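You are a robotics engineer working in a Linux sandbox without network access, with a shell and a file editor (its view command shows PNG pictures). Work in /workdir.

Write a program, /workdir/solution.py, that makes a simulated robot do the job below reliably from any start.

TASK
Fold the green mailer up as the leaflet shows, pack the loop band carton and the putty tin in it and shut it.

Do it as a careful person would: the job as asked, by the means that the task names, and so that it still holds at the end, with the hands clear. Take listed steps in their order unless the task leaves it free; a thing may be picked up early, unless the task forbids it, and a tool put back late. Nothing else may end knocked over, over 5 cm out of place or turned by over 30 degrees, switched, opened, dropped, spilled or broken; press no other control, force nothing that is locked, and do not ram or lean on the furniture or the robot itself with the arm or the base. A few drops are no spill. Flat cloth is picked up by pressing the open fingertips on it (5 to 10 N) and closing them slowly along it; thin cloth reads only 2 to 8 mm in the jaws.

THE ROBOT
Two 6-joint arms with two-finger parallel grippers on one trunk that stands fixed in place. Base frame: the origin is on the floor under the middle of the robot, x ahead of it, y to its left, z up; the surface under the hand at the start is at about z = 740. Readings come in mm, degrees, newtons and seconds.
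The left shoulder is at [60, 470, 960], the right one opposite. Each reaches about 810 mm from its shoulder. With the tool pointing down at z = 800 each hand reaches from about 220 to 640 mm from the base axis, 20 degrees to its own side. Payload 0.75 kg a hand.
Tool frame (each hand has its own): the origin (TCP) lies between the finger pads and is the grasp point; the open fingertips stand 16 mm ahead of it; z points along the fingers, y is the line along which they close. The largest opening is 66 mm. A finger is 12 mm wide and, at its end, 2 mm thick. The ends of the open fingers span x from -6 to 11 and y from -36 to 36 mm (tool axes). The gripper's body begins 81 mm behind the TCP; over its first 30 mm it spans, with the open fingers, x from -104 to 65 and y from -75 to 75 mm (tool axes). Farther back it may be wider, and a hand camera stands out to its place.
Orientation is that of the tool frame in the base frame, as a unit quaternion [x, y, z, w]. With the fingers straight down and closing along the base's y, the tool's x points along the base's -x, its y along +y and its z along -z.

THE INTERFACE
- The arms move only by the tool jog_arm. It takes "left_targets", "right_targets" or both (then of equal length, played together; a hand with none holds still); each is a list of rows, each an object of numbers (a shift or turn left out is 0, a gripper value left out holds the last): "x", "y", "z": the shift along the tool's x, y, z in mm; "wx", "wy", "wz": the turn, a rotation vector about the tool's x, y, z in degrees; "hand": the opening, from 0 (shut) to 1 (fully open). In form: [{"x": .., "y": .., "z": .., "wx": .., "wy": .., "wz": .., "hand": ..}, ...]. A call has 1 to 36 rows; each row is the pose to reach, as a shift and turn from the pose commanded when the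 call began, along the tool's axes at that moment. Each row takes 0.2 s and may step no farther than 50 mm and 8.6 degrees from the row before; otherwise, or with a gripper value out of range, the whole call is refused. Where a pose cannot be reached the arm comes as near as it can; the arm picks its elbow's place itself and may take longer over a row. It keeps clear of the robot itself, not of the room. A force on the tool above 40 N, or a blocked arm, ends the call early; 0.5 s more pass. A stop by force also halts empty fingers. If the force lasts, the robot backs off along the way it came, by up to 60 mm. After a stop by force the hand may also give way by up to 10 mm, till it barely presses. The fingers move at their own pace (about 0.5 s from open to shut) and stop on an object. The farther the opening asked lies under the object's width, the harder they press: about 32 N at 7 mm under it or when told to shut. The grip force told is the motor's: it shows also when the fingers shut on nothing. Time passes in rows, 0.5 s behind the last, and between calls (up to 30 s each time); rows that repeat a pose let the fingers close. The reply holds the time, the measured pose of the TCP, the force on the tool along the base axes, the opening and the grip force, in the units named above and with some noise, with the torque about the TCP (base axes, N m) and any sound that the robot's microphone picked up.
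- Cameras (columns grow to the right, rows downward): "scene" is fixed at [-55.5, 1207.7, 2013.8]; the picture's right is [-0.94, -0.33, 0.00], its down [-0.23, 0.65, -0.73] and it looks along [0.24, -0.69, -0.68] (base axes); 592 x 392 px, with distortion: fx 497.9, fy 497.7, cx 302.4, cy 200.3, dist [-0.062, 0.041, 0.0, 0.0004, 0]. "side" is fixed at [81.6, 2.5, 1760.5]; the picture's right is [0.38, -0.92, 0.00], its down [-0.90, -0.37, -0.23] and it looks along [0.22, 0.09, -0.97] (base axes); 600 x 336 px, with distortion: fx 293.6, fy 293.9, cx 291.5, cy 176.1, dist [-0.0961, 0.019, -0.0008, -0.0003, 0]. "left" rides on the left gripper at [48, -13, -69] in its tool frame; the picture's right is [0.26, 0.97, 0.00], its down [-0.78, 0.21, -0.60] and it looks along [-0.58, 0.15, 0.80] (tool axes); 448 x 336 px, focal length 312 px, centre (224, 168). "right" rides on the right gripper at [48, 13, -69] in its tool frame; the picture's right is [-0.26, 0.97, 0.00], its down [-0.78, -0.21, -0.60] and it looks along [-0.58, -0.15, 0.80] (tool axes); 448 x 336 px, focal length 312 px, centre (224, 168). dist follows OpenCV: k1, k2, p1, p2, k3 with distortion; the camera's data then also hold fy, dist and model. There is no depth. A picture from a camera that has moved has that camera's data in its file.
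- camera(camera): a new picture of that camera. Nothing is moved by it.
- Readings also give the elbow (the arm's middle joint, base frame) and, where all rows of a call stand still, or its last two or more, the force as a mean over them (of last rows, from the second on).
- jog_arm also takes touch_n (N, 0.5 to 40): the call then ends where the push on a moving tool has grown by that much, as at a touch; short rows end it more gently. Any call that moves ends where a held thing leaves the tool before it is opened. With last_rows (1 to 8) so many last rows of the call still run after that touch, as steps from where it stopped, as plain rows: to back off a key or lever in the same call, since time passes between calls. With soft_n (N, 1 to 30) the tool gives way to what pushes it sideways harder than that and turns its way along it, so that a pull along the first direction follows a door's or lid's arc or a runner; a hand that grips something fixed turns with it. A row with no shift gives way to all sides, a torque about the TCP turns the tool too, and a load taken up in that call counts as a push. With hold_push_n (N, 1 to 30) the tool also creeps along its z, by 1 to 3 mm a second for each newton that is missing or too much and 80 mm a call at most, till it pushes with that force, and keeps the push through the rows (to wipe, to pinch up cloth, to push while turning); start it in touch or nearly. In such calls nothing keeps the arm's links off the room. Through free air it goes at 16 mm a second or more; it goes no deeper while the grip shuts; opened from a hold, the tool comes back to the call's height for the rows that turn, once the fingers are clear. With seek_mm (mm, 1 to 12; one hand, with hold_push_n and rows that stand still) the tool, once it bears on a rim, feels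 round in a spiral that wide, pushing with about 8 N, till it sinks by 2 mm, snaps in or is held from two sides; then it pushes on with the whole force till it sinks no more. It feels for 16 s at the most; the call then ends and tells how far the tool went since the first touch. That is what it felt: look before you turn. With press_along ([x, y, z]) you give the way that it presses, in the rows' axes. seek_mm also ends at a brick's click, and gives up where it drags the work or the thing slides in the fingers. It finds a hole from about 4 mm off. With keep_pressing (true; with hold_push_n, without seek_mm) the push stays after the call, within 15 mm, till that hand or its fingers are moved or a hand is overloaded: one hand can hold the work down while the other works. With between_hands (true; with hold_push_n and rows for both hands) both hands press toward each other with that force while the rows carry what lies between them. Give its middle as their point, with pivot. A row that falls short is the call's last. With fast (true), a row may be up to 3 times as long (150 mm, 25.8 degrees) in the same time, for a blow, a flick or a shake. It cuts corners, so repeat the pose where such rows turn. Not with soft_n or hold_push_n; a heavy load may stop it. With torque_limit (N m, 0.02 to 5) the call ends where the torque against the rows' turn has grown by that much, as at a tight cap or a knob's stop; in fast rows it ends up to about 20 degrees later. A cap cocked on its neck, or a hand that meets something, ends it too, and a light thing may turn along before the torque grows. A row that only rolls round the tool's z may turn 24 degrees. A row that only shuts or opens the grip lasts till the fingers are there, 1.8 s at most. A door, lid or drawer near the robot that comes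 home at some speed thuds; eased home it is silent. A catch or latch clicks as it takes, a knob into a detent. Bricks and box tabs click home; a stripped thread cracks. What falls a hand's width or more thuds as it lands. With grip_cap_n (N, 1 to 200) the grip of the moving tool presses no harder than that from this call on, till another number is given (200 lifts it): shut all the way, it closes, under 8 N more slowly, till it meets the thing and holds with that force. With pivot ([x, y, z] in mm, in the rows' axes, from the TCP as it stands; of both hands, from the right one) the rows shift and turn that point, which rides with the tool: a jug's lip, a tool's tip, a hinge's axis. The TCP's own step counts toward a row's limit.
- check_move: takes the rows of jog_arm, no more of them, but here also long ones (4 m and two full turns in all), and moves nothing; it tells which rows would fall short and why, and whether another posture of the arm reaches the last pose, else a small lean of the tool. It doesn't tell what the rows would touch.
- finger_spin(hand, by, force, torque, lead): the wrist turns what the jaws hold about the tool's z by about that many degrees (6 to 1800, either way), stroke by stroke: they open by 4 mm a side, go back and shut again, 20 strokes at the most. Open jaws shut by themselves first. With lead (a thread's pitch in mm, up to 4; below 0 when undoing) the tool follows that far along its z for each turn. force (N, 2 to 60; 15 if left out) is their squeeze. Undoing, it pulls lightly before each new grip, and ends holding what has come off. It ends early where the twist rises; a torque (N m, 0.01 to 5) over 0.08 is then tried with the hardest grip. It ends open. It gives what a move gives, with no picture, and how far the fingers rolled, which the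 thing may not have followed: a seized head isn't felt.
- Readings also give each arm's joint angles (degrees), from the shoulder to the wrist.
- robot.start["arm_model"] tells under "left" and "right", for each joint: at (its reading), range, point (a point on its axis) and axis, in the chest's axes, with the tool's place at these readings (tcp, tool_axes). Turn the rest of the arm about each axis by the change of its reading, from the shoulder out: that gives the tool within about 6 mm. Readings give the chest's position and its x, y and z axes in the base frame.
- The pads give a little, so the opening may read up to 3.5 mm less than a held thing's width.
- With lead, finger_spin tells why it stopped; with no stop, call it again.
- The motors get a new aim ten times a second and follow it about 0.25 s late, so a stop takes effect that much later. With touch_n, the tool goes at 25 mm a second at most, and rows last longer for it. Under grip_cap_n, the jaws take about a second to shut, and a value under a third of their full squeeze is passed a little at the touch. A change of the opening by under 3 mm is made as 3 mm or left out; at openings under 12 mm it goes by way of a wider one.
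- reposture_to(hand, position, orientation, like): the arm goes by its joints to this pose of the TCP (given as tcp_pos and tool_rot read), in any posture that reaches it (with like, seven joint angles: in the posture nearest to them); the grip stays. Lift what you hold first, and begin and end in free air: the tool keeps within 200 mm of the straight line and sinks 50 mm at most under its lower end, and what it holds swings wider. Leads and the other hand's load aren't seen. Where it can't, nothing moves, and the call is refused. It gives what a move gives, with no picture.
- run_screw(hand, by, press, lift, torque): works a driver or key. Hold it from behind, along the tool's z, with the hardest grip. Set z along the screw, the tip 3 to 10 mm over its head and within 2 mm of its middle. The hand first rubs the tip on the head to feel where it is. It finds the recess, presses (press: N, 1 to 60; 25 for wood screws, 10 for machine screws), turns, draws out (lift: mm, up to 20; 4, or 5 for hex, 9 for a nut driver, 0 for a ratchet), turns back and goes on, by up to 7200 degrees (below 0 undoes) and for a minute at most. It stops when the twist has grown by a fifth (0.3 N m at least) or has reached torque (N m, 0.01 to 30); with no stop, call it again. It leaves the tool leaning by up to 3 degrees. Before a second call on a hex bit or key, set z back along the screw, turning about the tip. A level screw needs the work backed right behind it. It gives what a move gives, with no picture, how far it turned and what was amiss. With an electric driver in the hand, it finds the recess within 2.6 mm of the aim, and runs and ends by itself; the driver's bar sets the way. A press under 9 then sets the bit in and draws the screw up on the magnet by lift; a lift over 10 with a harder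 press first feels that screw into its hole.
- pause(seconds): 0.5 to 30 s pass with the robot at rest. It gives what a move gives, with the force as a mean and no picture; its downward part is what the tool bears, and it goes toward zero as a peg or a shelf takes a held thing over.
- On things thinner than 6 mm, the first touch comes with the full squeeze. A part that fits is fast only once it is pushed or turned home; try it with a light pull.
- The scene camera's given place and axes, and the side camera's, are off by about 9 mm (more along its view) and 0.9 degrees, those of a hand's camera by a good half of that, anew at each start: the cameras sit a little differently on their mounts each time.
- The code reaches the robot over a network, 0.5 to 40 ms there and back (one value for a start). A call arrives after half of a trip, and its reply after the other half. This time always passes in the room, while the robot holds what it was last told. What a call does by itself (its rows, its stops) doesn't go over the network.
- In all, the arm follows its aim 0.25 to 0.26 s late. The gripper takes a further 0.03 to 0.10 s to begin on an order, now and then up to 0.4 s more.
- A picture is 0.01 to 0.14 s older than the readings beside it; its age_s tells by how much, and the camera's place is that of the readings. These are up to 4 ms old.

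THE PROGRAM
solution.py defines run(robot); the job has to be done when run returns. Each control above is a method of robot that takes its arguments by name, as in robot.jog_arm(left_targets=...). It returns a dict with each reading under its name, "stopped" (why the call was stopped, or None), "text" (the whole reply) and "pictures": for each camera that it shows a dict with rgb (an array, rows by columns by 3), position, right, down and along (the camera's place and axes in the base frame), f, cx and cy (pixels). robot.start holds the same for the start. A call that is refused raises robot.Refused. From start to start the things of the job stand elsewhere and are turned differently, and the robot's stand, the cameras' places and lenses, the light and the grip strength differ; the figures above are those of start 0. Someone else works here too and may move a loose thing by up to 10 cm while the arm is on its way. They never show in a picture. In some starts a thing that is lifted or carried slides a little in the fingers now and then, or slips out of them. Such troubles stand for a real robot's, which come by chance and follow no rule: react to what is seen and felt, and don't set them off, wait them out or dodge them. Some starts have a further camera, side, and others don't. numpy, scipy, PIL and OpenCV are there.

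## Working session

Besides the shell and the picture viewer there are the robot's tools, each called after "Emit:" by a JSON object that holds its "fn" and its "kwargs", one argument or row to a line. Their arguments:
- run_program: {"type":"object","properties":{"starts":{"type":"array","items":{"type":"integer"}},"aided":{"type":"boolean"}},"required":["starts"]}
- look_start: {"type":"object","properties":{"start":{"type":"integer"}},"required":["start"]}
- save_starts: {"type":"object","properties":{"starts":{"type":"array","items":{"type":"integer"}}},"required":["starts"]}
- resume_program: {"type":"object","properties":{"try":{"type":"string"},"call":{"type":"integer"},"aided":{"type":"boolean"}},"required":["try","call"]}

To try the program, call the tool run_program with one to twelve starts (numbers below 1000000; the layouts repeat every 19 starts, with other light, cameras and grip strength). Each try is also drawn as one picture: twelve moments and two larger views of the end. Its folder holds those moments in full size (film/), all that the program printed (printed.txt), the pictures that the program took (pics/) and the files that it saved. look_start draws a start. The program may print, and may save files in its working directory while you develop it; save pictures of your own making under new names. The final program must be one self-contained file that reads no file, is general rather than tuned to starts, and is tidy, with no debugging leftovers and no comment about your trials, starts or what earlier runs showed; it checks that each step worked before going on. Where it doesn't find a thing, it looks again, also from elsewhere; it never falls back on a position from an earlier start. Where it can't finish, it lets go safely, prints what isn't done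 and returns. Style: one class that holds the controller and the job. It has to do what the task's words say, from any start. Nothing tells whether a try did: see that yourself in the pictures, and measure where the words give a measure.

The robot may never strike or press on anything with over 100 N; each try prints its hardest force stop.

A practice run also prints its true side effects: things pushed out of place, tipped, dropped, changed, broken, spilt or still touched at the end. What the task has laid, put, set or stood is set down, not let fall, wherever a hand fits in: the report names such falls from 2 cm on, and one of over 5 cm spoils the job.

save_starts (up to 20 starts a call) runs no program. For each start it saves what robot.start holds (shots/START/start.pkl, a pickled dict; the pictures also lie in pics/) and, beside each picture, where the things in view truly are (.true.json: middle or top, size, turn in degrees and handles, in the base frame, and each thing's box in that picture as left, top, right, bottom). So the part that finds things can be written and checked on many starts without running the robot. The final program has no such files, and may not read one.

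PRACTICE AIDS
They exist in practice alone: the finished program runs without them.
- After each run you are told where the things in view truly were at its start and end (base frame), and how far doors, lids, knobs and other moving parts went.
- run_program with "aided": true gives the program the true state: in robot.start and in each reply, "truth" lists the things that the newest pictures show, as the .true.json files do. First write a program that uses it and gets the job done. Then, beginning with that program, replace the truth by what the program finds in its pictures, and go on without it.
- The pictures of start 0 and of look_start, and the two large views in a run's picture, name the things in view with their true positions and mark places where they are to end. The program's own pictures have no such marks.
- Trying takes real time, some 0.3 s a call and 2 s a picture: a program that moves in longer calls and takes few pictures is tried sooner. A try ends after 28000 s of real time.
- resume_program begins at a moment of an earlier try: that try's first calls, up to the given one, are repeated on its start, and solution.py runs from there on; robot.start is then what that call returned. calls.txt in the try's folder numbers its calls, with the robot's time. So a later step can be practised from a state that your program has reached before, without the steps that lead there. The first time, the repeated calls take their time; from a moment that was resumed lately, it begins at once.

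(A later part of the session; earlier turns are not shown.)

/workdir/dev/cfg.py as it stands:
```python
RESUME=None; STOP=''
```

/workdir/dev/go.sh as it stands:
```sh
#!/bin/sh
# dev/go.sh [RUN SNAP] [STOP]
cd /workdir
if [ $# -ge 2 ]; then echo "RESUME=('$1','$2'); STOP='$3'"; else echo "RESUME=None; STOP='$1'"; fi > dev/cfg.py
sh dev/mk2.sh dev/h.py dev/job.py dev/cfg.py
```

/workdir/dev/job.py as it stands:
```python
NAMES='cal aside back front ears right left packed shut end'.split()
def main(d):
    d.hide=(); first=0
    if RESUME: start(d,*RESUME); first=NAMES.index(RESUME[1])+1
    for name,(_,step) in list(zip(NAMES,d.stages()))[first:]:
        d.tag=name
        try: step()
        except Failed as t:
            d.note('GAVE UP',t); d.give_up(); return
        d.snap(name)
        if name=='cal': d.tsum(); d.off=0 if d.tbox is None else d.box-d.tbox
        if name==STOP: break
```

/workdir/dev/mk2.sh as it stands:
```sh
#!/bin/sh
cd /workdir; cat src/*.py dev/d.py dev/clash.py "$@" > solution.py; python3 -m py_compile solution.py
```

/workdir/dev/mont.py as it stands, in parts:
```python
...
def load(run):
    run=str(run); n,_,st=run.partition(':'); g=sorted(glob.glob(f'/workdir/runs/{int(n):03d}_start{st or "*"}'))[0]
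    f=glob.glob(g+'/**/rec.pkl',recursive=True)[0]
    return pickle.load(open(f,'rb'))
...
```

```bash
cd /workdir; cat src/g_job.py src/b_arm.py
```

```text
    # ---------------------------------------------------------------- the job

    def attempt(self, step):
        """Does a step; if it goes wrong, lets go and draws the hands back."""
        try:
            step()
        except Failed as trouble:
            self.note('TROUBLE', trouble, self.tsum())
            self.retreat()

    def repeat(self, what, step, done, doubts=()):
        """Does a step and looks at what came of it, up to four times."""
        for _ in range(4):
            self.attempt(step)
            self.inspect(*doubts)
            if done():
                return
            self.note('AGAIN', what)
        raise Failed(what)

    def bring(self, goal, slack=1.0):
        """Slides the mailer to where both hands can work on it."""
        def near():
            return (np.abs(self.box - goal) < slack * np.array([15, 20, 6])).all()

        if not near():
            self.repeat('the mailer is not within reach',
                        lambda: self.shift_mailer(goal + (0, 0, np.clip(goal[2] - self.box[2], -4, 4))), near)

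    def make_back(self):
        def step():
            if self.angles['back'] < 5:
                self.bring(FLAT_STATION)
            self.raise_back()

        self.inspect()
        self.repeat('the back wall does not stand', step, lambda: self.angles['back'] > 70,
                    [between('back', 0, 120), between('left wing', -40, 60),
                     *(between(hand + ' back ear', -60, 10) for hand in HANDS)])

    def make_front(self):
        def step():
            self.bring(FRONT_STATION, next(slacks))
            self.raise_front()

        slacks = iter((1.0, 0.6, 0.8, 1.0))
        self.repeat('the front wall does not stand', step, lambda: self.angles['front'] > 70,
                    [between('front', 0, 120), *(between(hand + ' front ear', -60, 10) for hand in HANDS)])

    def ears_in(self, hand):
        return self.angles[hand + ' wall'] > 30 or min(self.angles[f'{hand} {end} ear'] for end in ('front', 'back')) >= 75

    def lies_flat(self, hand):
        edge = self.local(self.on(hand + ' lining', (0, 228.5 * SIDE[hand], 0), self.angles))
        return self.angles[hand + ' wall'] < 30 and edge[2] < 20

    def rolled(self, hand):
        return self.angles[hand + ' wall'] > 80 and self.angles[hand + ' rim'] + self.angles[hand + ' lining'] > 140

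    @staticmethod
    def ear_doubts(hand):
        return [between(f'{hand} {end} ear', -50, 110) for end in ('front', 'back')]

    @staticmethod
    def side_doubts(hand):
        return [[{hand + part: angle for part, angle in zip(SIDE_PARTS, state)} for state in SIDE_STATES]]

    def make_ears(self, hand):
        for angle in (145, 152, 158):
            if self.ears_in(hand):
                return
            for end in ('front', 'back'):
                if self.angles[f'{hand} {end} ear'] < 75:
                    self.fold_ear(hand, end, angle)
            self.inspect(*self.ear_doubts(hand), hands=[hand])

    def make_side(self, hand):
        if not self.ears_in(hand):
            raise Failed(f'the {hand} ears do not stay in')
        if self.angles['back'] < 85.5:
            self.right_back(hand)
        if not self.rolled(hand):
            self.clicks = 0
        if self.lies_flat(hand):
            self.pry_side(hand)
            self.inspect(*self.side_doubts(hand), hands=[hand])
        if self.lies_flat(hand):
            raise Failed(f'the {hand} side does not stay off the table')
        if sum(self.angles[hand + part] for part in SIDE_PARTS) > 110:
            self.catch_side(hand)
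        else:
            self.lift_side(hand)
        self.tuck_side(hand)
        if self.clicks < 2:
            self.inspect(*self.side_doubts(hand), hands=[hand])
        if self.rolled(hand):
            self.seat_rim(hand)

    def holding(self, hand, *steps):
        """Has the other hand do these steps while this one holds the mailer by its front wall."""
        worker = OTHER[hand]
        self.clamp(hand)
        self.inspect(*self.side_doubts(worker) if self.angles[worker + ' wall'] > 10 else [], hands=[worker])
        for step in steps:
            step(worker)
        self.unclamp(hand)

    def make_left_ears(self):
        self.repeat('the left ears do not stay in', lambda: self.holding('right', self.make_ears),
                    lambda: self.ears_in('left'), self.ear_doubts('left'))

    def roll_side(self, hand):
        """Rolls a side in till it stands and both its tabs have clicked."""
        try:
            self.repeat(f'the {hand} side is not rolled in',
                        lambda: self.holding(OTHER[hand], self.make_ears, self.make_side),
                        lambda: self.rolled(hand) and self.clicks >= 2, self.side_doubts(hand))
        except Failed:
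            if not self.rolled(hand):
                raise
            print(f'The {hand} side stands, but its tabs were not heard to click home.')

    def pack_both(self):
        for item in (CARTON, TIN):
            self.repeat(f'the {item.name} is not packed', lambda: self.pack(item), lambda: self.lies_inside(item))
            self.packed.append(item.name)

    def flap_inside(self):
        return self.angles['lid'] > 60 and self.local(self.on('flap', (301, 0, 0), self.angles))[0] > -74

    def shut(self):
        def step():
            if self.flap_inside():
                return self.press_lid()
            self.fold_flap()
            self.inspect(between('lid', 10, 70), between('flap', 0, 100), hands=['left'])
            self.tuck_flap()
            self.let_up(['right'], 50)

        self.repeat('the wings are not turned in', self.fold_wings,
                    lambda: self.angles['lid'] > 15 and min(self.angles[hand + ' wing'] for hand in HANDS) > 70,
                    [between('lid', 0, 70), *(between(hand + ' wing', -10, 100) for hand in HANDS)])
        self.repeat('the lid is not shut', step, lambda: self.angles['lid'] > 83 and self.flap_inside(), [LID_STATES])

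    def clear_place(self):
        for item in (CARTON, TIN):
            self.set_aside(item)

    def stages(self):
        return [('find the mailer', self.survey),
                ('make room for folding', self.clear_place),
                ('stand the back wall up', self.make_back),
                ('stand the front wall up', self.make_front),
                ('fold the left ears in', self.make_left_ears),
                ('fold the right ears in and roll the right side in', lambda: self.roll_side('right')),
                ('roll the left side in', lambda: self.roll_side('left')),
                ('pack the carton and the tin', self.pack_both),
                ('shut the lid', self.shut),
                ('take the hands away', self.park)]

    def give_up(self):
        """Lets go and draws back; if the hands cannot get away, at least opens them."""
        try:
            self.retreat()
        except Failed:
            for hand in HANDS:
                if not self.load or self.load[0] != hand:
                    self.robot.jog_arm(**{hand + '_targets': [{'hand': 0.6}] * 3})

    def work(self):
        stages = self.stages()
        for k, (_, stage) in enumerate(stages):
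            try:
                stage()
            except Failed as trouble:
                self.give_up()
                print(f'Stopped: {trouble}. Not done: {"; ".join(what for what, _ in stages[k:])}.')
                return
        print('The mailer is folded, packed and shut.')


def run(robot):
    MailerPacker(robot).work()
class MailerPacker:
    """The controller of both arms and the job."""

    def __init__(self, robot):
        self.robot = robot
        self.reading = robot.start
        self.command = {}
        self.drift = {hand: np.zeros(6) for hand in HANDS}
        self.aim = {}
        self.errors = {hand: np.zeros(18) for hand in HANDS}
        self.mount = {}
        self.clear_view = {}
        self.sightings = []
        self.box = None
        self.places = {}
        self.packed = []
        self.load = None
        self.clicks = 0
        self.angles = dict.fromkeys(list(PANELS)[1:], 0.0)
        for hand in HANDS:
            place, axes = camera_pose(robot.start['pictures'][hand])
            p, R = forward(hand, self.joints(hand))[:2]
            self.mount[hand] = R.T @ (place - p), R.T @ axes
            self.aim[hand] = self.pose(hand)

    # ---------------------------------------------------------------- where the hands truly are

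    def joints(self, hand):
        R = Rotation.from_quat(self.reading[hand + '_tool_rot']).as_matrix()
        q = inverse(hand, np.array(self.reading[hand + '_tcp_pos'], float), R)
        return q if q is not None else np.radians(np.delete(self.reading[hand + '_joint angles'], 2))

    def true_tool(self, hand, q, errors=None):
        """The TCP and tool axes at the joint readings q, with the arm's errors taken out.

        errors: six joint offsets, shift and turn of the arm's base, shift and turn of its camera.
        """
        e = self.errors[hand] if errors is None else errors
        p, R = forward(hand, q + np.radians(e[:6]))[:2]
        lean = turn(e[9:12])
        return shoulder(hand) + e[6:9] + lean @ (p - shoulder(hand)), lean @ R

    def true_camera(self, hand, q, errors=None):
        e = self.errors[hand] if errors is None else errors
        p, R = self.true_tool(hand, q, e)
        place, axes = self.mount[hand]
        return p + R @ (place + e[12:15]), R @ turn(e[15:18]) @ axes

    def pose(self, hand):
        p, R = self.true_tool(hand, self.joints(hand))
        return Pose(p + R @ TIP, R, self.reading[hand + '_gripper_width'])

    def joints_for(self, hand, pose):
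        """The joint readings at which the hand truly has this pose; None if it cannot."""
        e = self.errors[hand]
        back = turn(-e[9:12])
        q = inverse(hand, shoulder(hand) + back @ (pose.p - pose.R @ TIP - shoulder(hand) - e[6:9]), back @ pose.R)
        if q is None:
            return None
        q = q - np.radians(e[:6])
        return q if (q > JOINT_MIN).all() and (q < JOINT_MAX).all() else None

    @staticmethod
    def room(pose):
        """How far the hand's body is from the table, and the whole hand from the stand that the arms are on."""
        body = pose.p + (HAND_HULL - TIP) @ pose.R.T
        tips = pose.p + np.outer(np.sign(HAND_HULL[:, 1]) * (pose.gap / 2 + 2), pose.R[:, 1])
        points = np.linspace(tips, body, 13).reshape(-1, 3)
        return min(body[:, 2].min() - TABLE, np.maximum(points[:, 0] - STAND_FRONT, points[:, 2] - STAND_TOP).min())

    # ---------------------------------------------------------------- moving

    def order(self, control, **arguments):
        try:
            self.reading = getattr(self.robot, control)(**arguments)
        except self.robot.Refused as refusal:
            raise Failed(f'the robot refused a move: {refusal}') from refusal

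    def wait(self, seconds):
        self.order('pause', seconds=seconds)

    @staticmethod
    def loads(hand, q, push):
        """The joint torques (N m) that bear the arm's weight, and those that make the push."""
        p, R, axes, points = forward(hand, q)
        masses = ((0.8, points[1:3].mean(0), 2), (0.75, points[2:4].mean(0), 3),
                  (0.9, points[3] + R @ [-15, 0, 75], 6))
        weight = np.zeros(6)
        for mass, centre, n in masses:
            weight[:n] += 9.81e-3 * mass * np.cross(axes, centre - points)[:n, 2]
        return weight, 1e-3 * np.cross(axes, p + R @ TIP - points) @ np.asarray(push, float)

    def motor_pose(self, hand, q, push, drift):
        """What to command so that the soft, dragging joints come to rest at q."""
        weight, work = self.loads(hand, q, push)
        drag = JOINT_DRAG + np.array([0, 0.07 * abs(weight[1]), 0, 0, 0, 0])
        return forward(hand, q + np.radians(JOINT_BIAS + JOINT_SAG * weight + JOINT_GIVE * work + drag * drift))[:2]

    def anchor(self, hand):
        """Commands the present pose anew, so that later shifts start from a known command."""
        here = self.pose(hand)
        self.drift[hand] = np.zeros(6)
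        p, R = self.motor_pose(hand, self.joints(hand), here.push, 0.0)
        self.order('reposture_to', hand=hand, position=p.tolist(), orientation=Rotation.from_matrix(R).as_quat().tolist())
        self.command[hand], self.aim[hand] = (p, R), here._replace(gap=self.aim[hand].gap)

    def steps(self, paths, speed, spin):
        """Both hands' paths cut into rows; a path that is shorter waits at its end."""
        rows = {hand: [] for hand in paths}
        last = {hand: self.aim[hand] for hand in paths}
        for k in range(max(map(len, paths.values()))):
            goals = {hand: path[min(k, len(path) - 1)] for hand, path in paths.items()}
            turns = {hand: rotvec(last[hand].R.T @ goal.R) for hand, goal in goals.items()}
            n = max(max(np.linalg.norm(goal.p - last[hand].p) / speed, np.linalg.norm(turns[hand]) / spin)
                    for hand, goal in goals.items())
            n = max(1, int(np.ceil(5 * n - 1e-6)))
            for hand, goal in goals.items():
                a = last[hand]
                gap = a.gap if goal.gap is None else goal.gap
                for t in np.arange(1, n + 1) / n:
                    rows[hand].append(Pose(a.p + t * (goal.p - a.p), a.R @ turn(t * turns[hand]),
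                                           a.gap + t * (gap - a.gap),
                                           (1 - t) * np.asarray(a.push) + t * np.asarray(goal.push)))
                last[hand] = rows[hand][-1]
        return rows

    def move(self, speed=150.0, spin=33.0, rest=0, **paths):
        """Takes the hands along straight pieces through lists of poses (mm/s, degrees/s)."""
        paths = {hand: [path] if isinstance(path, Pose) else list(path) for hand, path in paths.items()}
        rows = {hand: poses + poses[-1:] * rest for hand, poses in self.steps(paths, speed, spin).items()}
        plan = {hand: self.motor_rows(hand, poses) for hand, poses in rows.items()}
        count, idle = len(next(iter(plan.values()))), {hand: self.aim[hand] for hand in HANDS if hand not in plan}
        for first in range(0, count, 36):
            stop = self.play({hand: plan[hand][first:first + 36] for hand in plan})
            if stop and 'left the tool' not in self.reading['text']:
                raise Failed('a hand met something on its way')
            if stop:
                done = min(first + stop, count - 1)
                return self.move(speed, spin, **idle, **{hand: poses[done:] for hand, poses in rows.items()})

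    def motor_rows(self, hand, poses):
        drift, rows = self.drift[hand], []
        q = self.joints_for(hand, self.aim[hand])
        q = self.joints(hand) if q is None else q
        for pose in poses:
            before, q = q, self.joints_for(hand, pose)
            if q is None:
                raise Failed(f'the {hand} hand cannot reach {np.round(pose.p).tolist()}')
            drift = np.clip(drift + np.degrees(q - before) / 0.15, -1, 1)
            rows.append((pose, drift, self.motor_pose(hand, q, pose.push, drift)))
        return rows

    def play(self, plan):
        """One call of jog_arm; gives the row at which it was stopped, or 0. A stop voids both hands' commands."""
        targets = {}
        for hand, rows in plan.items():
            p0, R0 = self.command[hand]
            targets[hand + '_targets'] = [
                dict(zip(('x', 'y', 'z', 'wx', 'wy', 'wz', 'hand'),
                         map(float, [*R0.T @ (p - p0), *rotvec(R0.T @ R), np.clip(pose.gap / OPENING, 0, 1)])))
                for pose, _, (p, R) in rows]
        self.order('jog_arm', **targets)
        self.clicks += self.reading['text'].count('click')
        stop = 0
        if self.reading['stopped'] or 'out of reach' in self.reading['text']:
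            row = re.search(r'in row (\d+)', self.reading['text'])
            stop = min(int(row[1]) if row else 36, len(rows))
        for hand, rows in plan.items():
            self.aim[hand], self.drift[hand], self.command[hand] = rows[stop - 1]
        if stop:
            reason = self.reading['text']
            for hand in HANDS:
                self.anchor(hand)
            self.reading = dict(self.reading, text=reason)
        return stop

    def swing(self, **goals):
        """Takes the hands to their goals through free air."""
        self.move(speed=190.0, spin=35.0, rest=1, **{hand: self.free_path(hand, goal) for hand, goal in goals.items()})

    def free_path(self, hand, goal):
        """A path on which the joints turn evenly, bulged outward or upward as far as the card needs it."""
        start, a, b = self.aim[hand], self.joints(hand), self.joints_for(hand, goal)
        if b is None:
            raise Failed(f'the {hand} hand cannot reach {np.round(goal.p).tolist()}')
        plain = []
        for t in np.linspace(0, 1, 7)[1:-1]:
            p, R = self.true_tool(hand, a + t * (b - a))
            p = p + R @ TIP
            plain.append(Pose(np.append(p[:2], max(p[2], min(start.p[2], goal.p[2]))), R, goal.gap))
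        if self.box is None:
            return plain + [goal]
        enough, best = min(20, *self.card_room([start, goal]) - 2), (-np.inf, plain)
        for out, up in DETOURS:
            path = [pose._replace(p=pose.p + share * (out * SIDE[hand] * Y + up * Z))
                    for pose, share in zip(plain, (0.7, 1, 1, 1, 0.7))]
            poses = self.steps({hand: path + [goal]}, 75, 30)[hand]
            if all(self.joints_for(hand, pose) is not None for pose in poses):
                room = self.card_room(poses).min()
                best = max(best, (min(room, enough) - 0.04 * (out + up), path), key=lambda choice: choice[0])
                if room >= enough:
                    break
        if out or up: self.note('detour', hand, best[1][2].p - plain[2].p, enough, best[0])
        return best[1] + [goal]

    # ---------------------------------------------------------------- the mailer's frame

    def at(self, u, v, w):
        return np.array([*self.box[:2], TABLE]) + self.way(u, v, w)

    def way(self, u, v, w):
        return about_z(np.radians(self.box[2])) @ np.array([u, v, w], float)

    def local(self, p):
        return (p - np.array([*self.box[:2], TABLE])) @ about_z(np.radians(self.box[2]))

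    def on(self, name, point, angles):
        """Where a point of the flat blank is when the creases stand at these angles."""
        R, shift = folded(name, angles)
        return self.at(*R @ np.array(point, float) + shift)

    def card_room(self, poses, spared=0):
        """How far the hand is from the card at each pose; spared is a length of the fingertips to leave out."""
        turns, shifts = shaped(self.angles)
        fingers, rooms = FINGER_SKIN[FINGER_SKIN[:, 2] <= 16 - spared], []
        for pose in poses:
            skin = np.vstack([HAND_SKIN, fingers * [1, 0.45 * pose.gap, 1]])
            flat = (self.local(pose.p + (skin - TIP) @ pose.R.T) - shifts[:, None]) @ turns
            rooms.append(np.linalg.norm(flat - np.clip(flat, BOUNDS[:, :1], BOUNDS[:, 1:]), axis=-1).min())
        return np.array(rooms)
```

```bash
cd /workdir; cat src/c_see.py; cat dev/t31.py dev/t32.py; grep -n "def look" -A22 src/c_calib.py
```

```text
    # ---------------------------------------------------------------- following the mailer as it is folded

    def camera_on(self, picture, box):
        """A picture's camera in the frame of a mailer that lies at box."""
        place, axes = picture['camera']
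        back = about_z(-np.radians(box[2]))
        return back @ (place - [*box[:2], TABLE]), back @ axes

    def match_edges(self, picture, box, shape, reach, among=True):
        """The card's edges that should show in a picture, and where green ends near each (nan if nowhere)."""
        place, axes = camera = self.camera_on(picture, box)
        points = borders(shape)
        pixels = project(picture, *camera, points)
        which = np.flatnonzero(among & (sample(picture['usable'], pixels) > 0.99) & ((points - place) @ axes[:, 2] > 30))
        if not len(which):
            return which, np.zeros((0, 2)), np.zeros((0, 2)), np.zeros(0)
        points, pixels = points[which], pixels[which]
        normals = (project(picture, *camera, borders(shape, which, 0.5)) - pixels)[:, ::-1] * [-1, 1]
        normals /= np.linalg.norm(normals, axis=1)[:, None] + 1e-9
        beside = pixels[:, None] + np.array([-2.4, -1.0, 1.0, 2.4])[:, None] * normals[:, None]
        depth, green = (a.reshape(-1, 4) for a in cast(shape, place, rays_of(picture, axes, beside)))
        shows = ((green[:, 0] == green[:, 1]) & (green[:, 1] != green[:, 2]) & (green[:, 2] == green[:, 3])
                 & (np.abs(depth[:, 1:3].min(1) - np.linalg.norm(points - place, axis=1)) < 8))
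        which, pixels, normals = which[shows], pixels[shows], (normals * np.where(green[:, :1], 1, -1))[shows]
        shifts = np.arange(-reach - 2, reach + 2.1, 0.5)
        line = pixels[:, None] + shifts[:, None] * normals[:, None]
        g, free = sample(picture['green'], line), sample(picture['usable'], line) > 0.99
        falls = ((g[:, 4:-5] >= 0.45) & (g[:, 5:-4] < 0.45) & (g[:, :-9] > 0.55) & (g[:, 7:-2] < 0.35)
                 & free[:, :-9] & free[:, 9:])
        shift = shifts[4:-5][np.where(falls, np.abs(shifts[4:-5]), np.inf).argmin(1)] + 0.25
        across = shift[:, None] + np.arange(-2.5, 2.6, 0.5)
        profile = sample(picture['chroma'], pixels[:, None] + across[..., None] * normals[:, None])
        slope = np.maximum(-np.diff(profile), 0) ** 2 + 1e-6
        shift += slope @ np.arange(-2.25, 2.3, 0.5) / slope.sum(1)
        return which, pixels, normals, np.where(falls.any(1), shift, np.nan)

    def fit_mailer(self, pictures, box, angles, doubts, ranges=(16, 10, 6, 4, 3)):
        """Fits the mailer's place and the creases named in doubts (degrees) to the edges in the pictures.

        Gives place, angles and the share of the edges that were found.
        """
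        names = list(doubts)
        start = np.array([*box, *(angles[name] for name in names)], float)
        spread, x = np.array([8, 8, 2.5, *doubts.values()], float), start.copy()
        for reach in ranges:
            states = [x] + [x + 0.1 * step for step in np.eye(len(x))]
            shapes = [shaped({**angles, **dict(zip(names, state[3:]))}) for state in states]
            slopes, misses = [], []
            for picture in pictures:
                which, pixels, normals, shift = self.match_edges(picture, x[:3], shapes[0], reach)
                moved = [project(picture, *self.camera_on(picture, state[:3]), borders(shape, which))
                         for state, shape in zip(states[1:], shapes[1:])]
                slopes.append(10 * ((np.array(moved) - pixels) * normals).sum(-1).T)
                misses.append(shift)
            slopes, misses = np.vstack(slopes), np.concatenate(misses)
            expected, found = len(misses), ~np.isnan(misses)
            slopes, misses, step = slopes[found], misses[found], np.zeros(len(x))
            for scale in np.geomspace(reach / 2, max(0.6, reach / 8), 8):
                weights = 0.25 / (1 + ((misses - slopes @ step) / scale) ** 2) / max(1.0, scale)
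                normal = slopes.T @ (weights[:, None] * slopes) + np.diag(spread ** -2)
                step = np.linalg.solve(normal, slopes.T @ (weights * misses) + (start - x) / spread ** 2)
            x = x + step
        share = (np.abs(misses - slopes @ step) < 1.5).sum() / max(expected, 60)
        return x[:3], {**angles, **dict(zip(names, x[3:]))}, share

    def cover(self, pictures, box, shape):
        """How much more green than other things the mailer's silhouette covers, in cells of three by three pixels."""
        corners = np.einsum('nij,nj->ni', shape[0][CORNER_PANELS], CORNERS) + shape[1][CORNER_PANELS]
        corners, total = corners @ turn(box[2] * Z).T + [*box[:2], TABLE], 0.0
        for picture in pictures:
            cells = np.int32(np.clip(project(picture, *picture['camera'], corners) - 1, -3000, 3000) * 8 / 3)
            mask = np.zeros(picture['votes'].shape, np.uint8)
            for outline in np.split(cells, np.flatnonzero(np.diff(CORNER_PANELS)) + 1):
                cv2.fillPoly(mask, [outline], 1, shift=3)
            total += (mask * picture['votes']).sum()
        return total

    def scan(self, pictures, box, angles, guesses):
        """The angles with that guess, about some of the creases, at which the panels on them fit the pictures best."""
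        family = list(guesses[0])
        for child, panel in PANELS.items():
            family += [child] * (panel.parent in family)
        among = np.isin(BORDERS[:, 0], [list(PANELS).index(member) for member in family])

        def score(guess):
            shape = shaped({**angles, **guess})
            shifts = np.concatenate([self.match_edges(picture, box, shape, 4, among)[3] for picture in pictures])
            return (np.nan_to_num(1 - 0.2 * np.abs(shifts), nan=-0.4).sum() + 0.3 * self.cover(pictures, box, shape)
                    - 0.02 * sum(abs(angle - angles[name]) for name, angle in guess.items()))

        return {**angles, **max(guesses, key=score)}

    def search_mailer(self, pictures, box, angles):
        """The place, within reach of a shove from box, at which the mailer's silhouette fits best."""
        shape = shaped(angles)
        for span, count in ((120, 9), (30, 5), (12, 5), (5, 3)):
            steps = np.stack(np.meshgrid(*[np.linspace(-span, span, count)] * 3), -1).reshape(-1, 3) * [1, 1, 0.4]
            box = max(box + steps, key=lambda place: self.cover(pictures, place, shape))
        return box

    def watch_pose(self, hand, tilt=5.0, distance=350.0):
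        return self.view_pose(hand, self.at(0, 50 * SIDE[hand], 20), distance, tilt, 0, 0)

    def fit_pictures(self, pictures, box, doubts):
        """Place, angles and the share of edges found; doubts holds lists of guesses, of which one each is right."""
        named = {name for guesses in doubts for name in guesses[0]}
        loose = {name: 4.0 for name, angle in self.angles.items()
                 if abs(angle) > 3 or name in named or self.angles.get(PANELS[name].parent, 0) > 30}
        box, angles, share = self.fit_mailer(pictures, box, self.angles, loose)
        if doubts:
            for guesses in list(doubts) * min(2, len(doubts)):
                angles = self.scan(pictures, box, angles, guesses)
            box, angles, share = self.fit_mailer(pictures, box, angles, loose, (8, 5, 4, 3))
        return box, angles, share

    def locate(self, doubts, hands):
        """Looks at the mailer from where the hands are and renews its place and angles; tells if they fit."""
        pictures = [self.look(hand) for hand in hands]
        fit = self.fit_pictures(pictures, self.box, doubts)
        if fit[2] < 0.55:
            found = self.search_mailer(pictures, self.box, self.angles)
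            fit = max(fit, self.fit_pictures(pictures, found, doubts), key=lambda fit: fit[2])
        if fit[2] > 0.35:
            self.box, self.angles = fit[:2]
        self.located({name for guesses in doubts for name in guesses[0]}, fit[2])
        return fit[2] > 0.35

    def inspect(self, *doubts, hands=HANDS):
        """Looks at the mailer from above; if that does not fit, again from elsewhere, with every crease in doubt."""
        for tilt, distance in ((5, 350), (-15, 400), (15, 420)):
            self.swing(**{hand: self.watch_pose(hand, tilt, distance) for hand in hands})
            if self.locate(doubts, hands):
                return
            doubts = [between(name, -40, 120) for name in self.angles]
        raise Failed('the mailer was lost from sight')
# carton in the hand: true tilt and place relative to the hand during carries
import sys,glob,pickle,re,numpy as np
from scipy.spatial.transform import Rotation
for n in sys.argv[1:]:
  for r in sorted(glob.glob(f'/workdir/runs/{int(n):03d}_start*')):
    rec=pickle.load(open(r+'/rec.pkl','rb')); out=[]; on=False
    for x in rec:
        rp=x['reply']; w,f=rp.get('left_gripper_width'),rp.get('left_finger_force')
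        if w is None or not(45<w<52 and f>5): 
            if on: print(r[14:],' '.join(out)); out=[]
            on=False; continue
        t=[y for y in rp.get('truth',[]) if y['name']=='loop band carton']
        if not on: out.append(f"{x['tag']} F{f:.0f} |")
        on=True
        if t and x['kind']!='cam':
            R=Rotation.from_quat(rp['left_tool_rot']).as_matrix(); d=R.T@(np.array(t[0]['centre'])-rp['left_tcp_pos'])
            out.append(f"z{t[0]['centre'][2]-740:.0f}:t{t[0].get('tilt',0):.0f}({d[0]:.0f},{d[2]:.0f})")
# gathers in-hand carton pictures from aided runs
import sys,glob,pickle,re,numpy as np
out=[]
for r in sorted(glob.glob('/workdir/runs/0[6-8]*_start*')):
    try: L=open(r+'/log.txt').read().split('\n')
    except: continue
    S=[l.split() for l in L if ' slid ' in l]
    if not S: continue
    rec={x['n']:x for x in pickle.load(open(r+'/rec.pkl','rb'))}
    snaps=sorted(glob.glob(r+'/snap_*.pkl'))
    if not snaps: continue
    st=pickle.load(open(snaps[0],'rb'))
    for s in S:
        x=rec.get(int(s[0]))
        if x is None or x['kind']!='cam': print('miss',r,s); continue
        pic=x['reply']['pictures'][x['cam']]
        out.append(dict(run=r[14:],n=int(s[0]),old=s[2:],reply={k:v for k,v in x['reply'].items() if k!='pictures'},state=x['state'],pic=pic,cam=x['cam'],errors=x['errors'],box=x['box'],mount=st['mount'],clear_view=st['clear_view'],tag=x['tag']))
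pickle.dump(out,open('/tmp/held.pkl','wb')); print(len(out))
3:    def look(self, hand):
4-        picture = self.robot.camera(camera=hand)['pictures'][hand]
5-        green = greenness(picture['rgb'])
6-        level = max(0.15, np.median(green[green > 0.1])) if (green > 0.1).any() else 0.3
7-        q, usable = self.joints(hand), np.float32(self.clear_view.get(hand, 1))
8-        votes = (np.where(green > 0.4 * level, 1, -1) * usable)[1::3, 1::3]
9-        return dict(picture, hand=hand, q=q, camera=self.true_camera(hand, q), green=green / level,
10-                    chroma=chroma(picture['rgb']), usable=usable, votes=votes)
11-
12-    def find_blank(self, views):
13-        """Place and heading of the flat blank from (picture, camera) pairs, and how well it fits."""
14-        cell = 4.0
15-        xs, ys = np.arange(-150, 800, cell), np.arange(-700, 700, cell)
16-        grid = np.stack([*np.meshgrid(xs, ys), np.full((len(ys), len(xs)), TABLE + CARD)], -1)
17-        votes = np.zeros(grid.shape[:2], np.float32)
18-        for picture, camera in views:
19-            green, light = greenness(picture['rgb']), picture['rgb'].mean(-1)
20-            card = green > 0.1
21-            level = np.median(light[card]) if card.sum() > 200 else 80.0
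22-            vote = card.astype(np.float32) - (~card & (light > 1.15 * level))
23-            votes += sample(vote, project(picture, *camera, grid)) * ((grid - camera[0]) @ camera[1][:, 2] > 50)
24-        votes, best = np.clip(votes, -1, 1), (0.0, None)
25-        for heading in np.arange(-60, 61, 2.0):
```

```bash
cd /workdir; sh dev/go.sh >/dev/null; cat > dev/t33.py <<'EOF'
import sys,pickle,numpy as np,cv2
sys.path.insert(0,'/workdir')
import importlib.util
spec=importlib.util.spec_from_file_location('S','/workdir/solution.py'); S=importlib.util.module_from_spec(spec); spec.loader.exec_module(S)
H=pickle.load(open('/tmp/held.pkl','rb'))
print(H[0].keys(), H[0]['state'].keys() if hasattr(H[0]['state'],'keys') else type(H[0]['state']))
for i,h in enumerate(H): print(i,h['run'],h['n'],h['cam'],h['tag'],' '.join(h['old']))
EOF
python3 dev/t33.py | head -120 | cut -c1-100
```

```text
dict_keys(['run', 'n', 'old', 'reply', 'state', 'pic', 'cam', 'errors', 'box', 'mount', 'clear_view'
0 064_start14 265 left packed 0.38,0.00,0.89,0.04 0.54
1 064_start3 53 left aside -3.51,0.00,-1.32,-9.52 0.57
2 064_start7 57 left aside 0.00,0.00,1.46,0.25 0.50
3 064_start7 358 left packed -2.59,0.00,1.30,1.90 0.60
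4 065_start0 53 left aside 2.00,0.00,-0.30,-0.00 0.54
5 065_start0 334 left packed 0.54,0.00,0.43,-0.65 0.52
6 065_start1 302 left packed 0.21,0.00,-0.89,2.52 0.58
7 065_start11 55 left aside -3.62,0.00,-2.11,-7.75 0.55
8 065_start11 380 left packed -14.60,0.00,-5.92,-14.11 0.60
9 065_start12 55 left aside -11.62,0.00,-6.68,-13.02 0.61
10 065_start3 63 left aside -4.59,0.00,-4.75,-8.43 0.62
11 065_start5 55 left aside 0.38,0.00,-1.41,-0.93 0.55
12 065_start7 57 left aside 1.13,0.00,1.67,0.25 0.56
13 065_start9 80 left aside -9.90,0.00,-7.49,-14.11 0.62
14 065_start9 357 left packed 0.49,0.00,-0.94,-2.15 0.44
15 066_start10 53 left aside -1.35,0.00,2.68,-1.96 0.56
16 066_start10 301 left packed -0.16,0.00,2.03,-0.85 0.54
17 066_start12 55 left aside -12.00,0.00,-7.19,-13.02 0.61
18 066_start12 308 left packed -11.35,0.00,-8.05,-8.03 0.62
19 066_start13 55 left aside -5.62,0.00,-6.67,9.12 0.50
20 066_start16 297 left packed -18.98,0.00,-7.94,-13.83 0.77
21 066_start18 69 left aside 1.62,0.00,0.57,0.29 0.59
22 066_start2 53 left aside -0.38,0.00,1.06,-1.79 0.52
23 066_start2 355 left packed -3.84,0.00,1.11,-8.27 0.46
24 066_start5 55 left aside 0.00,0.00,-0.46,-0.20 0.54
25 066_start6 284 left packed -18.98,0.00,-6.65,-14.11 0.72
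26 066_start8 53 left aside -0.49,0.00,0.99,1.01 0.60
27 067_start13 55 left aside -2.87,0.00,-2.41,3.16 0.48
28 067_start13 310 left packed -2.00,0.00,-3.00,-2.72 0.52
29 067_start14 254 left packed -18.60,0.00,-7.06,-14.79 0.69
30 067_start17 55 left aside -2.38,0.00,-0.87,-3.98 0.55
31 067_start17 305 left packed -1.13,0.00,1.70,-3.57 0.58
32 067_start18 57 left aside 1.03,0.00,-0.51,2.96 0.59
33 067_start18 322 left packed -17.73,0.00,-7.51,-13.99 0.73
34 067_start20 274 left packed -0.65,0.00,1.51,-7.33 0.57
35 067_start21 53 left aside 1.84,0.00,0.78,-2.27 0.55
36 067_start21 301 left packed -18.44,0.00,-7.33,-13.95 0.71
37 067_start3 63 left aside 3.03,0.00,2.22,-2.39 0.56
38 067_start3 306 left packed -0.38,0.00,2.00,-1.79 0.61
39 067_start4 281 left packed -16.48,0.00,-10.11,-13.95 0.66
40 067_start5 55 left aside 1.67,0.00,-1.73,-0.73 0.55
41 067_start5 305 left packed 0.00,0.00,-2.49,2.35 0.58
42 067_start7 57 left aside 1.62,0.00,0.70,-0.37 0.56
43 067_start7 340 left packed 1.13,0.00,0.94,-0.45 0.57
44 067_start8 53 left aside -0.38,0.00,-0.33,-1.26 0.62
45 067_start8 285 left packed -1.24,0.00,-0.43,-1.91 0.56
46 068_start38 53 left aside -1.40,0.00,0.65,-1.02 0.57
47 068_start38 294 left packed -1.67,0.00,-0.51,-4.31 0.52
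48 068_start39 290 left packed 0.70,0.00,-1.27,1.38 0.59
49 068_start40 53 left aside 0.97,0.00,1.11,-2.15 0.56
50 068_start40 292 left packed -0.16,0.00,3.19,-7.05 0.49
51 068_start44 368 left packed -19.68,0.00,-7.57,-15.16 0.58
52 068_start45 57 left aside 1.79,0.00,2.16,-1.10 0.55
53 068_start45 307 left packed 0.00,0.00,0.62,-0.25 0.58
54 068_start47 57 left aside -2.97,0.00,-3.27,-9.69 0.59
55 068_start47 319 left packed -7.08,0.00,-6.13,-12.74 0.42
56 068_start48 53 left aside 2.87,0.00,1.25,-0.20 0.57
57 068_start48 280 left packed 1.08,0.00,0.56,-1.34 0.60
58 068_start49 55 left aside -0.70,0.00,-1.62,-8.92 0.55
59 068_start49 314 left packed -1.40,0.00,0.89,-10.82 0.53
60 068_start50 55 left aside -10.21,0.00,-9.24,-12.86 0.68
61 068_start50 304 left packed -11.35,0.00,-8.32,-9.81 0.66
62 068_start51 55 left aside -13.40,0.00,-10.03,-5.83 0.61
63 068_start51 295 left packed -18.32,0.00,-9.70,-13.42 0.76
64 068_start53 281 left packed -17.19,0.00,-8.81,-15.16 0.72
65 068_start54 275 left packed -15.73,0.00,-10.11,-14.79 0.68
66 072_start235 57 left aside 1.84,0.00,-0.73,1.74 0.57
67 080_start300 281 left packed -13.78,0.00,-9.67,-14.11 0.58
68 080_start301 327 left packed -14.70,0.00,-7.63,-14.27 0.61
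69 080_start302 57 left aside 0.49,0.00,1.03,-0.49 0.52
70 080_start302 382 left packed -1.84,0.00,2.62,-8.91 0.48
71 080_start303 57 left aside 1.30,0.00,-0.43,1.58 0.53
72 080_start303 310 left packed 2.00,0.00,0.35,-4.38 0.47
73 080_start304 53 left aside 0.38,0.00,0.16,-1.50 0.48
74 080_start304 365 left packed 1.62,0.00,2.54,-3.29 0.51
75 080_start305 331 left packed -0.87,0.00,0.08,-0.90 0.62
76 080_start306 62 left aside 0.49,0.00,1.25,0.12 0.58
77 080_start307 53 left aside -4.87,0.00,-3.49,-9.57 0.58
78 080_start307 354 left packed -4.00,0.00,-2.06,-8.63 0.56
79 080_start308 306 left packed -3.62,0.00,-2.27,-8.15 0.58
80 080_start309 55 left aside 0.00,0.00,-0.00,-1.78 0.54
81 080_start309 376 left packed -1.84,0.00,3.37,-8.79 0.54
82 080_start310 306 left packed -14.44,0.00,-9.06,-15.16 0.68
83 080_start311 57 left aside 0.16,0.00,3.87,-13.18 0.47
84 080_start311 318 left packed -0.64,0.00,2.57,-4.34 0.51
85 081_start320 283 left packed -13.19,0.00,-9.94,-13.01 0.67
86 081_start321 57 left aside 0.87,0.00,-0.65,1.99 0.54
87 081_start321 304 left packed 0.32,0.00,2.65,-2.84 0.58
88 081_start322 57 left aside 0.00,0.00,0.62,-0.00 0.55
89 081_start322 325 left packed -2.00,0.00,2.35,-8.72 0.51
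90 081_start323 53 left aside -1.19,0.00,0.16,0.04 0.54
91 081_start323 300 left packed 0.97,0.00,1.65,-2.15 0.48
92 081_start324 280 left packed -3.24,0.00,0.79,-6.86 0.54
93 081_start325 53 left aside 0.87,0.00,-0.84,0.37 0.55
94 081_start325 306 left packed 0.49,0.00,0.79,-1.14 0.58
95 081_start326 63 left aside -5.84,0.00,-1.38,-7.22 0.59
96 081_start326 336 left packed -1.62,0.00,2.00,-8.10 0.52
97 081_start327 288 left packed -16.76,0.00,-9.54,-13.14 0.68
98 081_start328 55 left aside 1.13,0.00,0.32,0.86 0.55
99 081_start328 326 left packed 1.30,0.00,0.43,1.01 0.47
100 081_start329 284 left packed -0.38,0.00,1.54,-1.79 0.57
101 081_start330 57 left aside 0.65,0.00,1.11,-4.26 0.51
102 081_start330 312 left packed -2.38,0.00,1.41,-10.42 0.52
103 081_start331 53 left aside -2.38,0.00,0.81,-3.41 0.57
104 081_start331 299 left packed -0.70,0.00,1.14,-4.14 0.55
```

```bash
cd /workdir; cat > dev/t33.py <<'EOF'
import sys,pickle,numpy as np,cv2
H=pickle.load(open('/tmp/held.pkl','rb'))
ids=[int(a) for a in sys.argv[1].split(',')]
ims=[]
for i in ids:
    h=H[i]; im=np.ascontiguousarray(h['pic']['rgb'][...,::-1]).copy()
    cv2.putText(im,f"{i} {h['run']} {h['old'][0]}",(4,14),0,0.45,(255,255,255),1); ims.append(im)
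while len(ims)%3: ims.append(np.zeros_like(ims[0]))
cv2.imwrite('/workdir/dev/a.png',np.vstack([np.hstack(ims[k:k+3]) for k in range(0,len(ims),3)]))
print(H[0].keys(), H[0]['state'])
EOF
python3 dev/t33.py 85,97,82,87,91,94,102,83,62
```

```text
dict_keys(['run', 'n', 'old', 'reply', 'state', 'pic', 'cam', 'errors', 'box', 'mount', 'clear_view', 'tag']) {'stopped': None, 't': 567.5, 'left_tcp_pos': [380.4, 31.9, 847.3], 'left_tool_rot': [0.986, 0.015, 0.164, 0.025], 'left_ft_force': [-3.4, 5.7, 2.1], 'left_mean force': [-3.61, 5.4, 1.44], 'left_wrist_torque': [0.1, 0.18, 0.14], 'left_gripper_width': 48.5, 'left_finger_force': 17.9, 'left_joint angles': [59.2, 37.0, 0.0, 78.2, -18.5, 54.0, -109.5], 'left_elbow': [177.0, 274.0, 1163.9], 'right_tcp_pos': [346.1, -401.3, 995.9], 'right_tool_rot': [-0.013, 1.0, -0.007, 0.017], 'right_ft_force': [2.8, 1.4, 0.3], 'right_mean force': [3.9, 1.35, -0.68], 'right_wrist_torque': [-0.03, -0.07, 0.03], 'right_gripper_width': 65.5, 'right_finger_force': 0.0, 'right_joint angles': [14.3, -11.8, 0.0, 115.4, -1.2, 74.8, 13.1], 'right_elbow': [57.0, -471.0, 1266.1], "left joints allow a turn about the tool's z of": [60.0, -280.0], 'chest position': [0.1, 0.2, 960.1], 'chest axes': [[1.0, 0.0, 0.0], [0.0, 1.0, 0.0], [0.0, 0.0, 1.0]]}
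```

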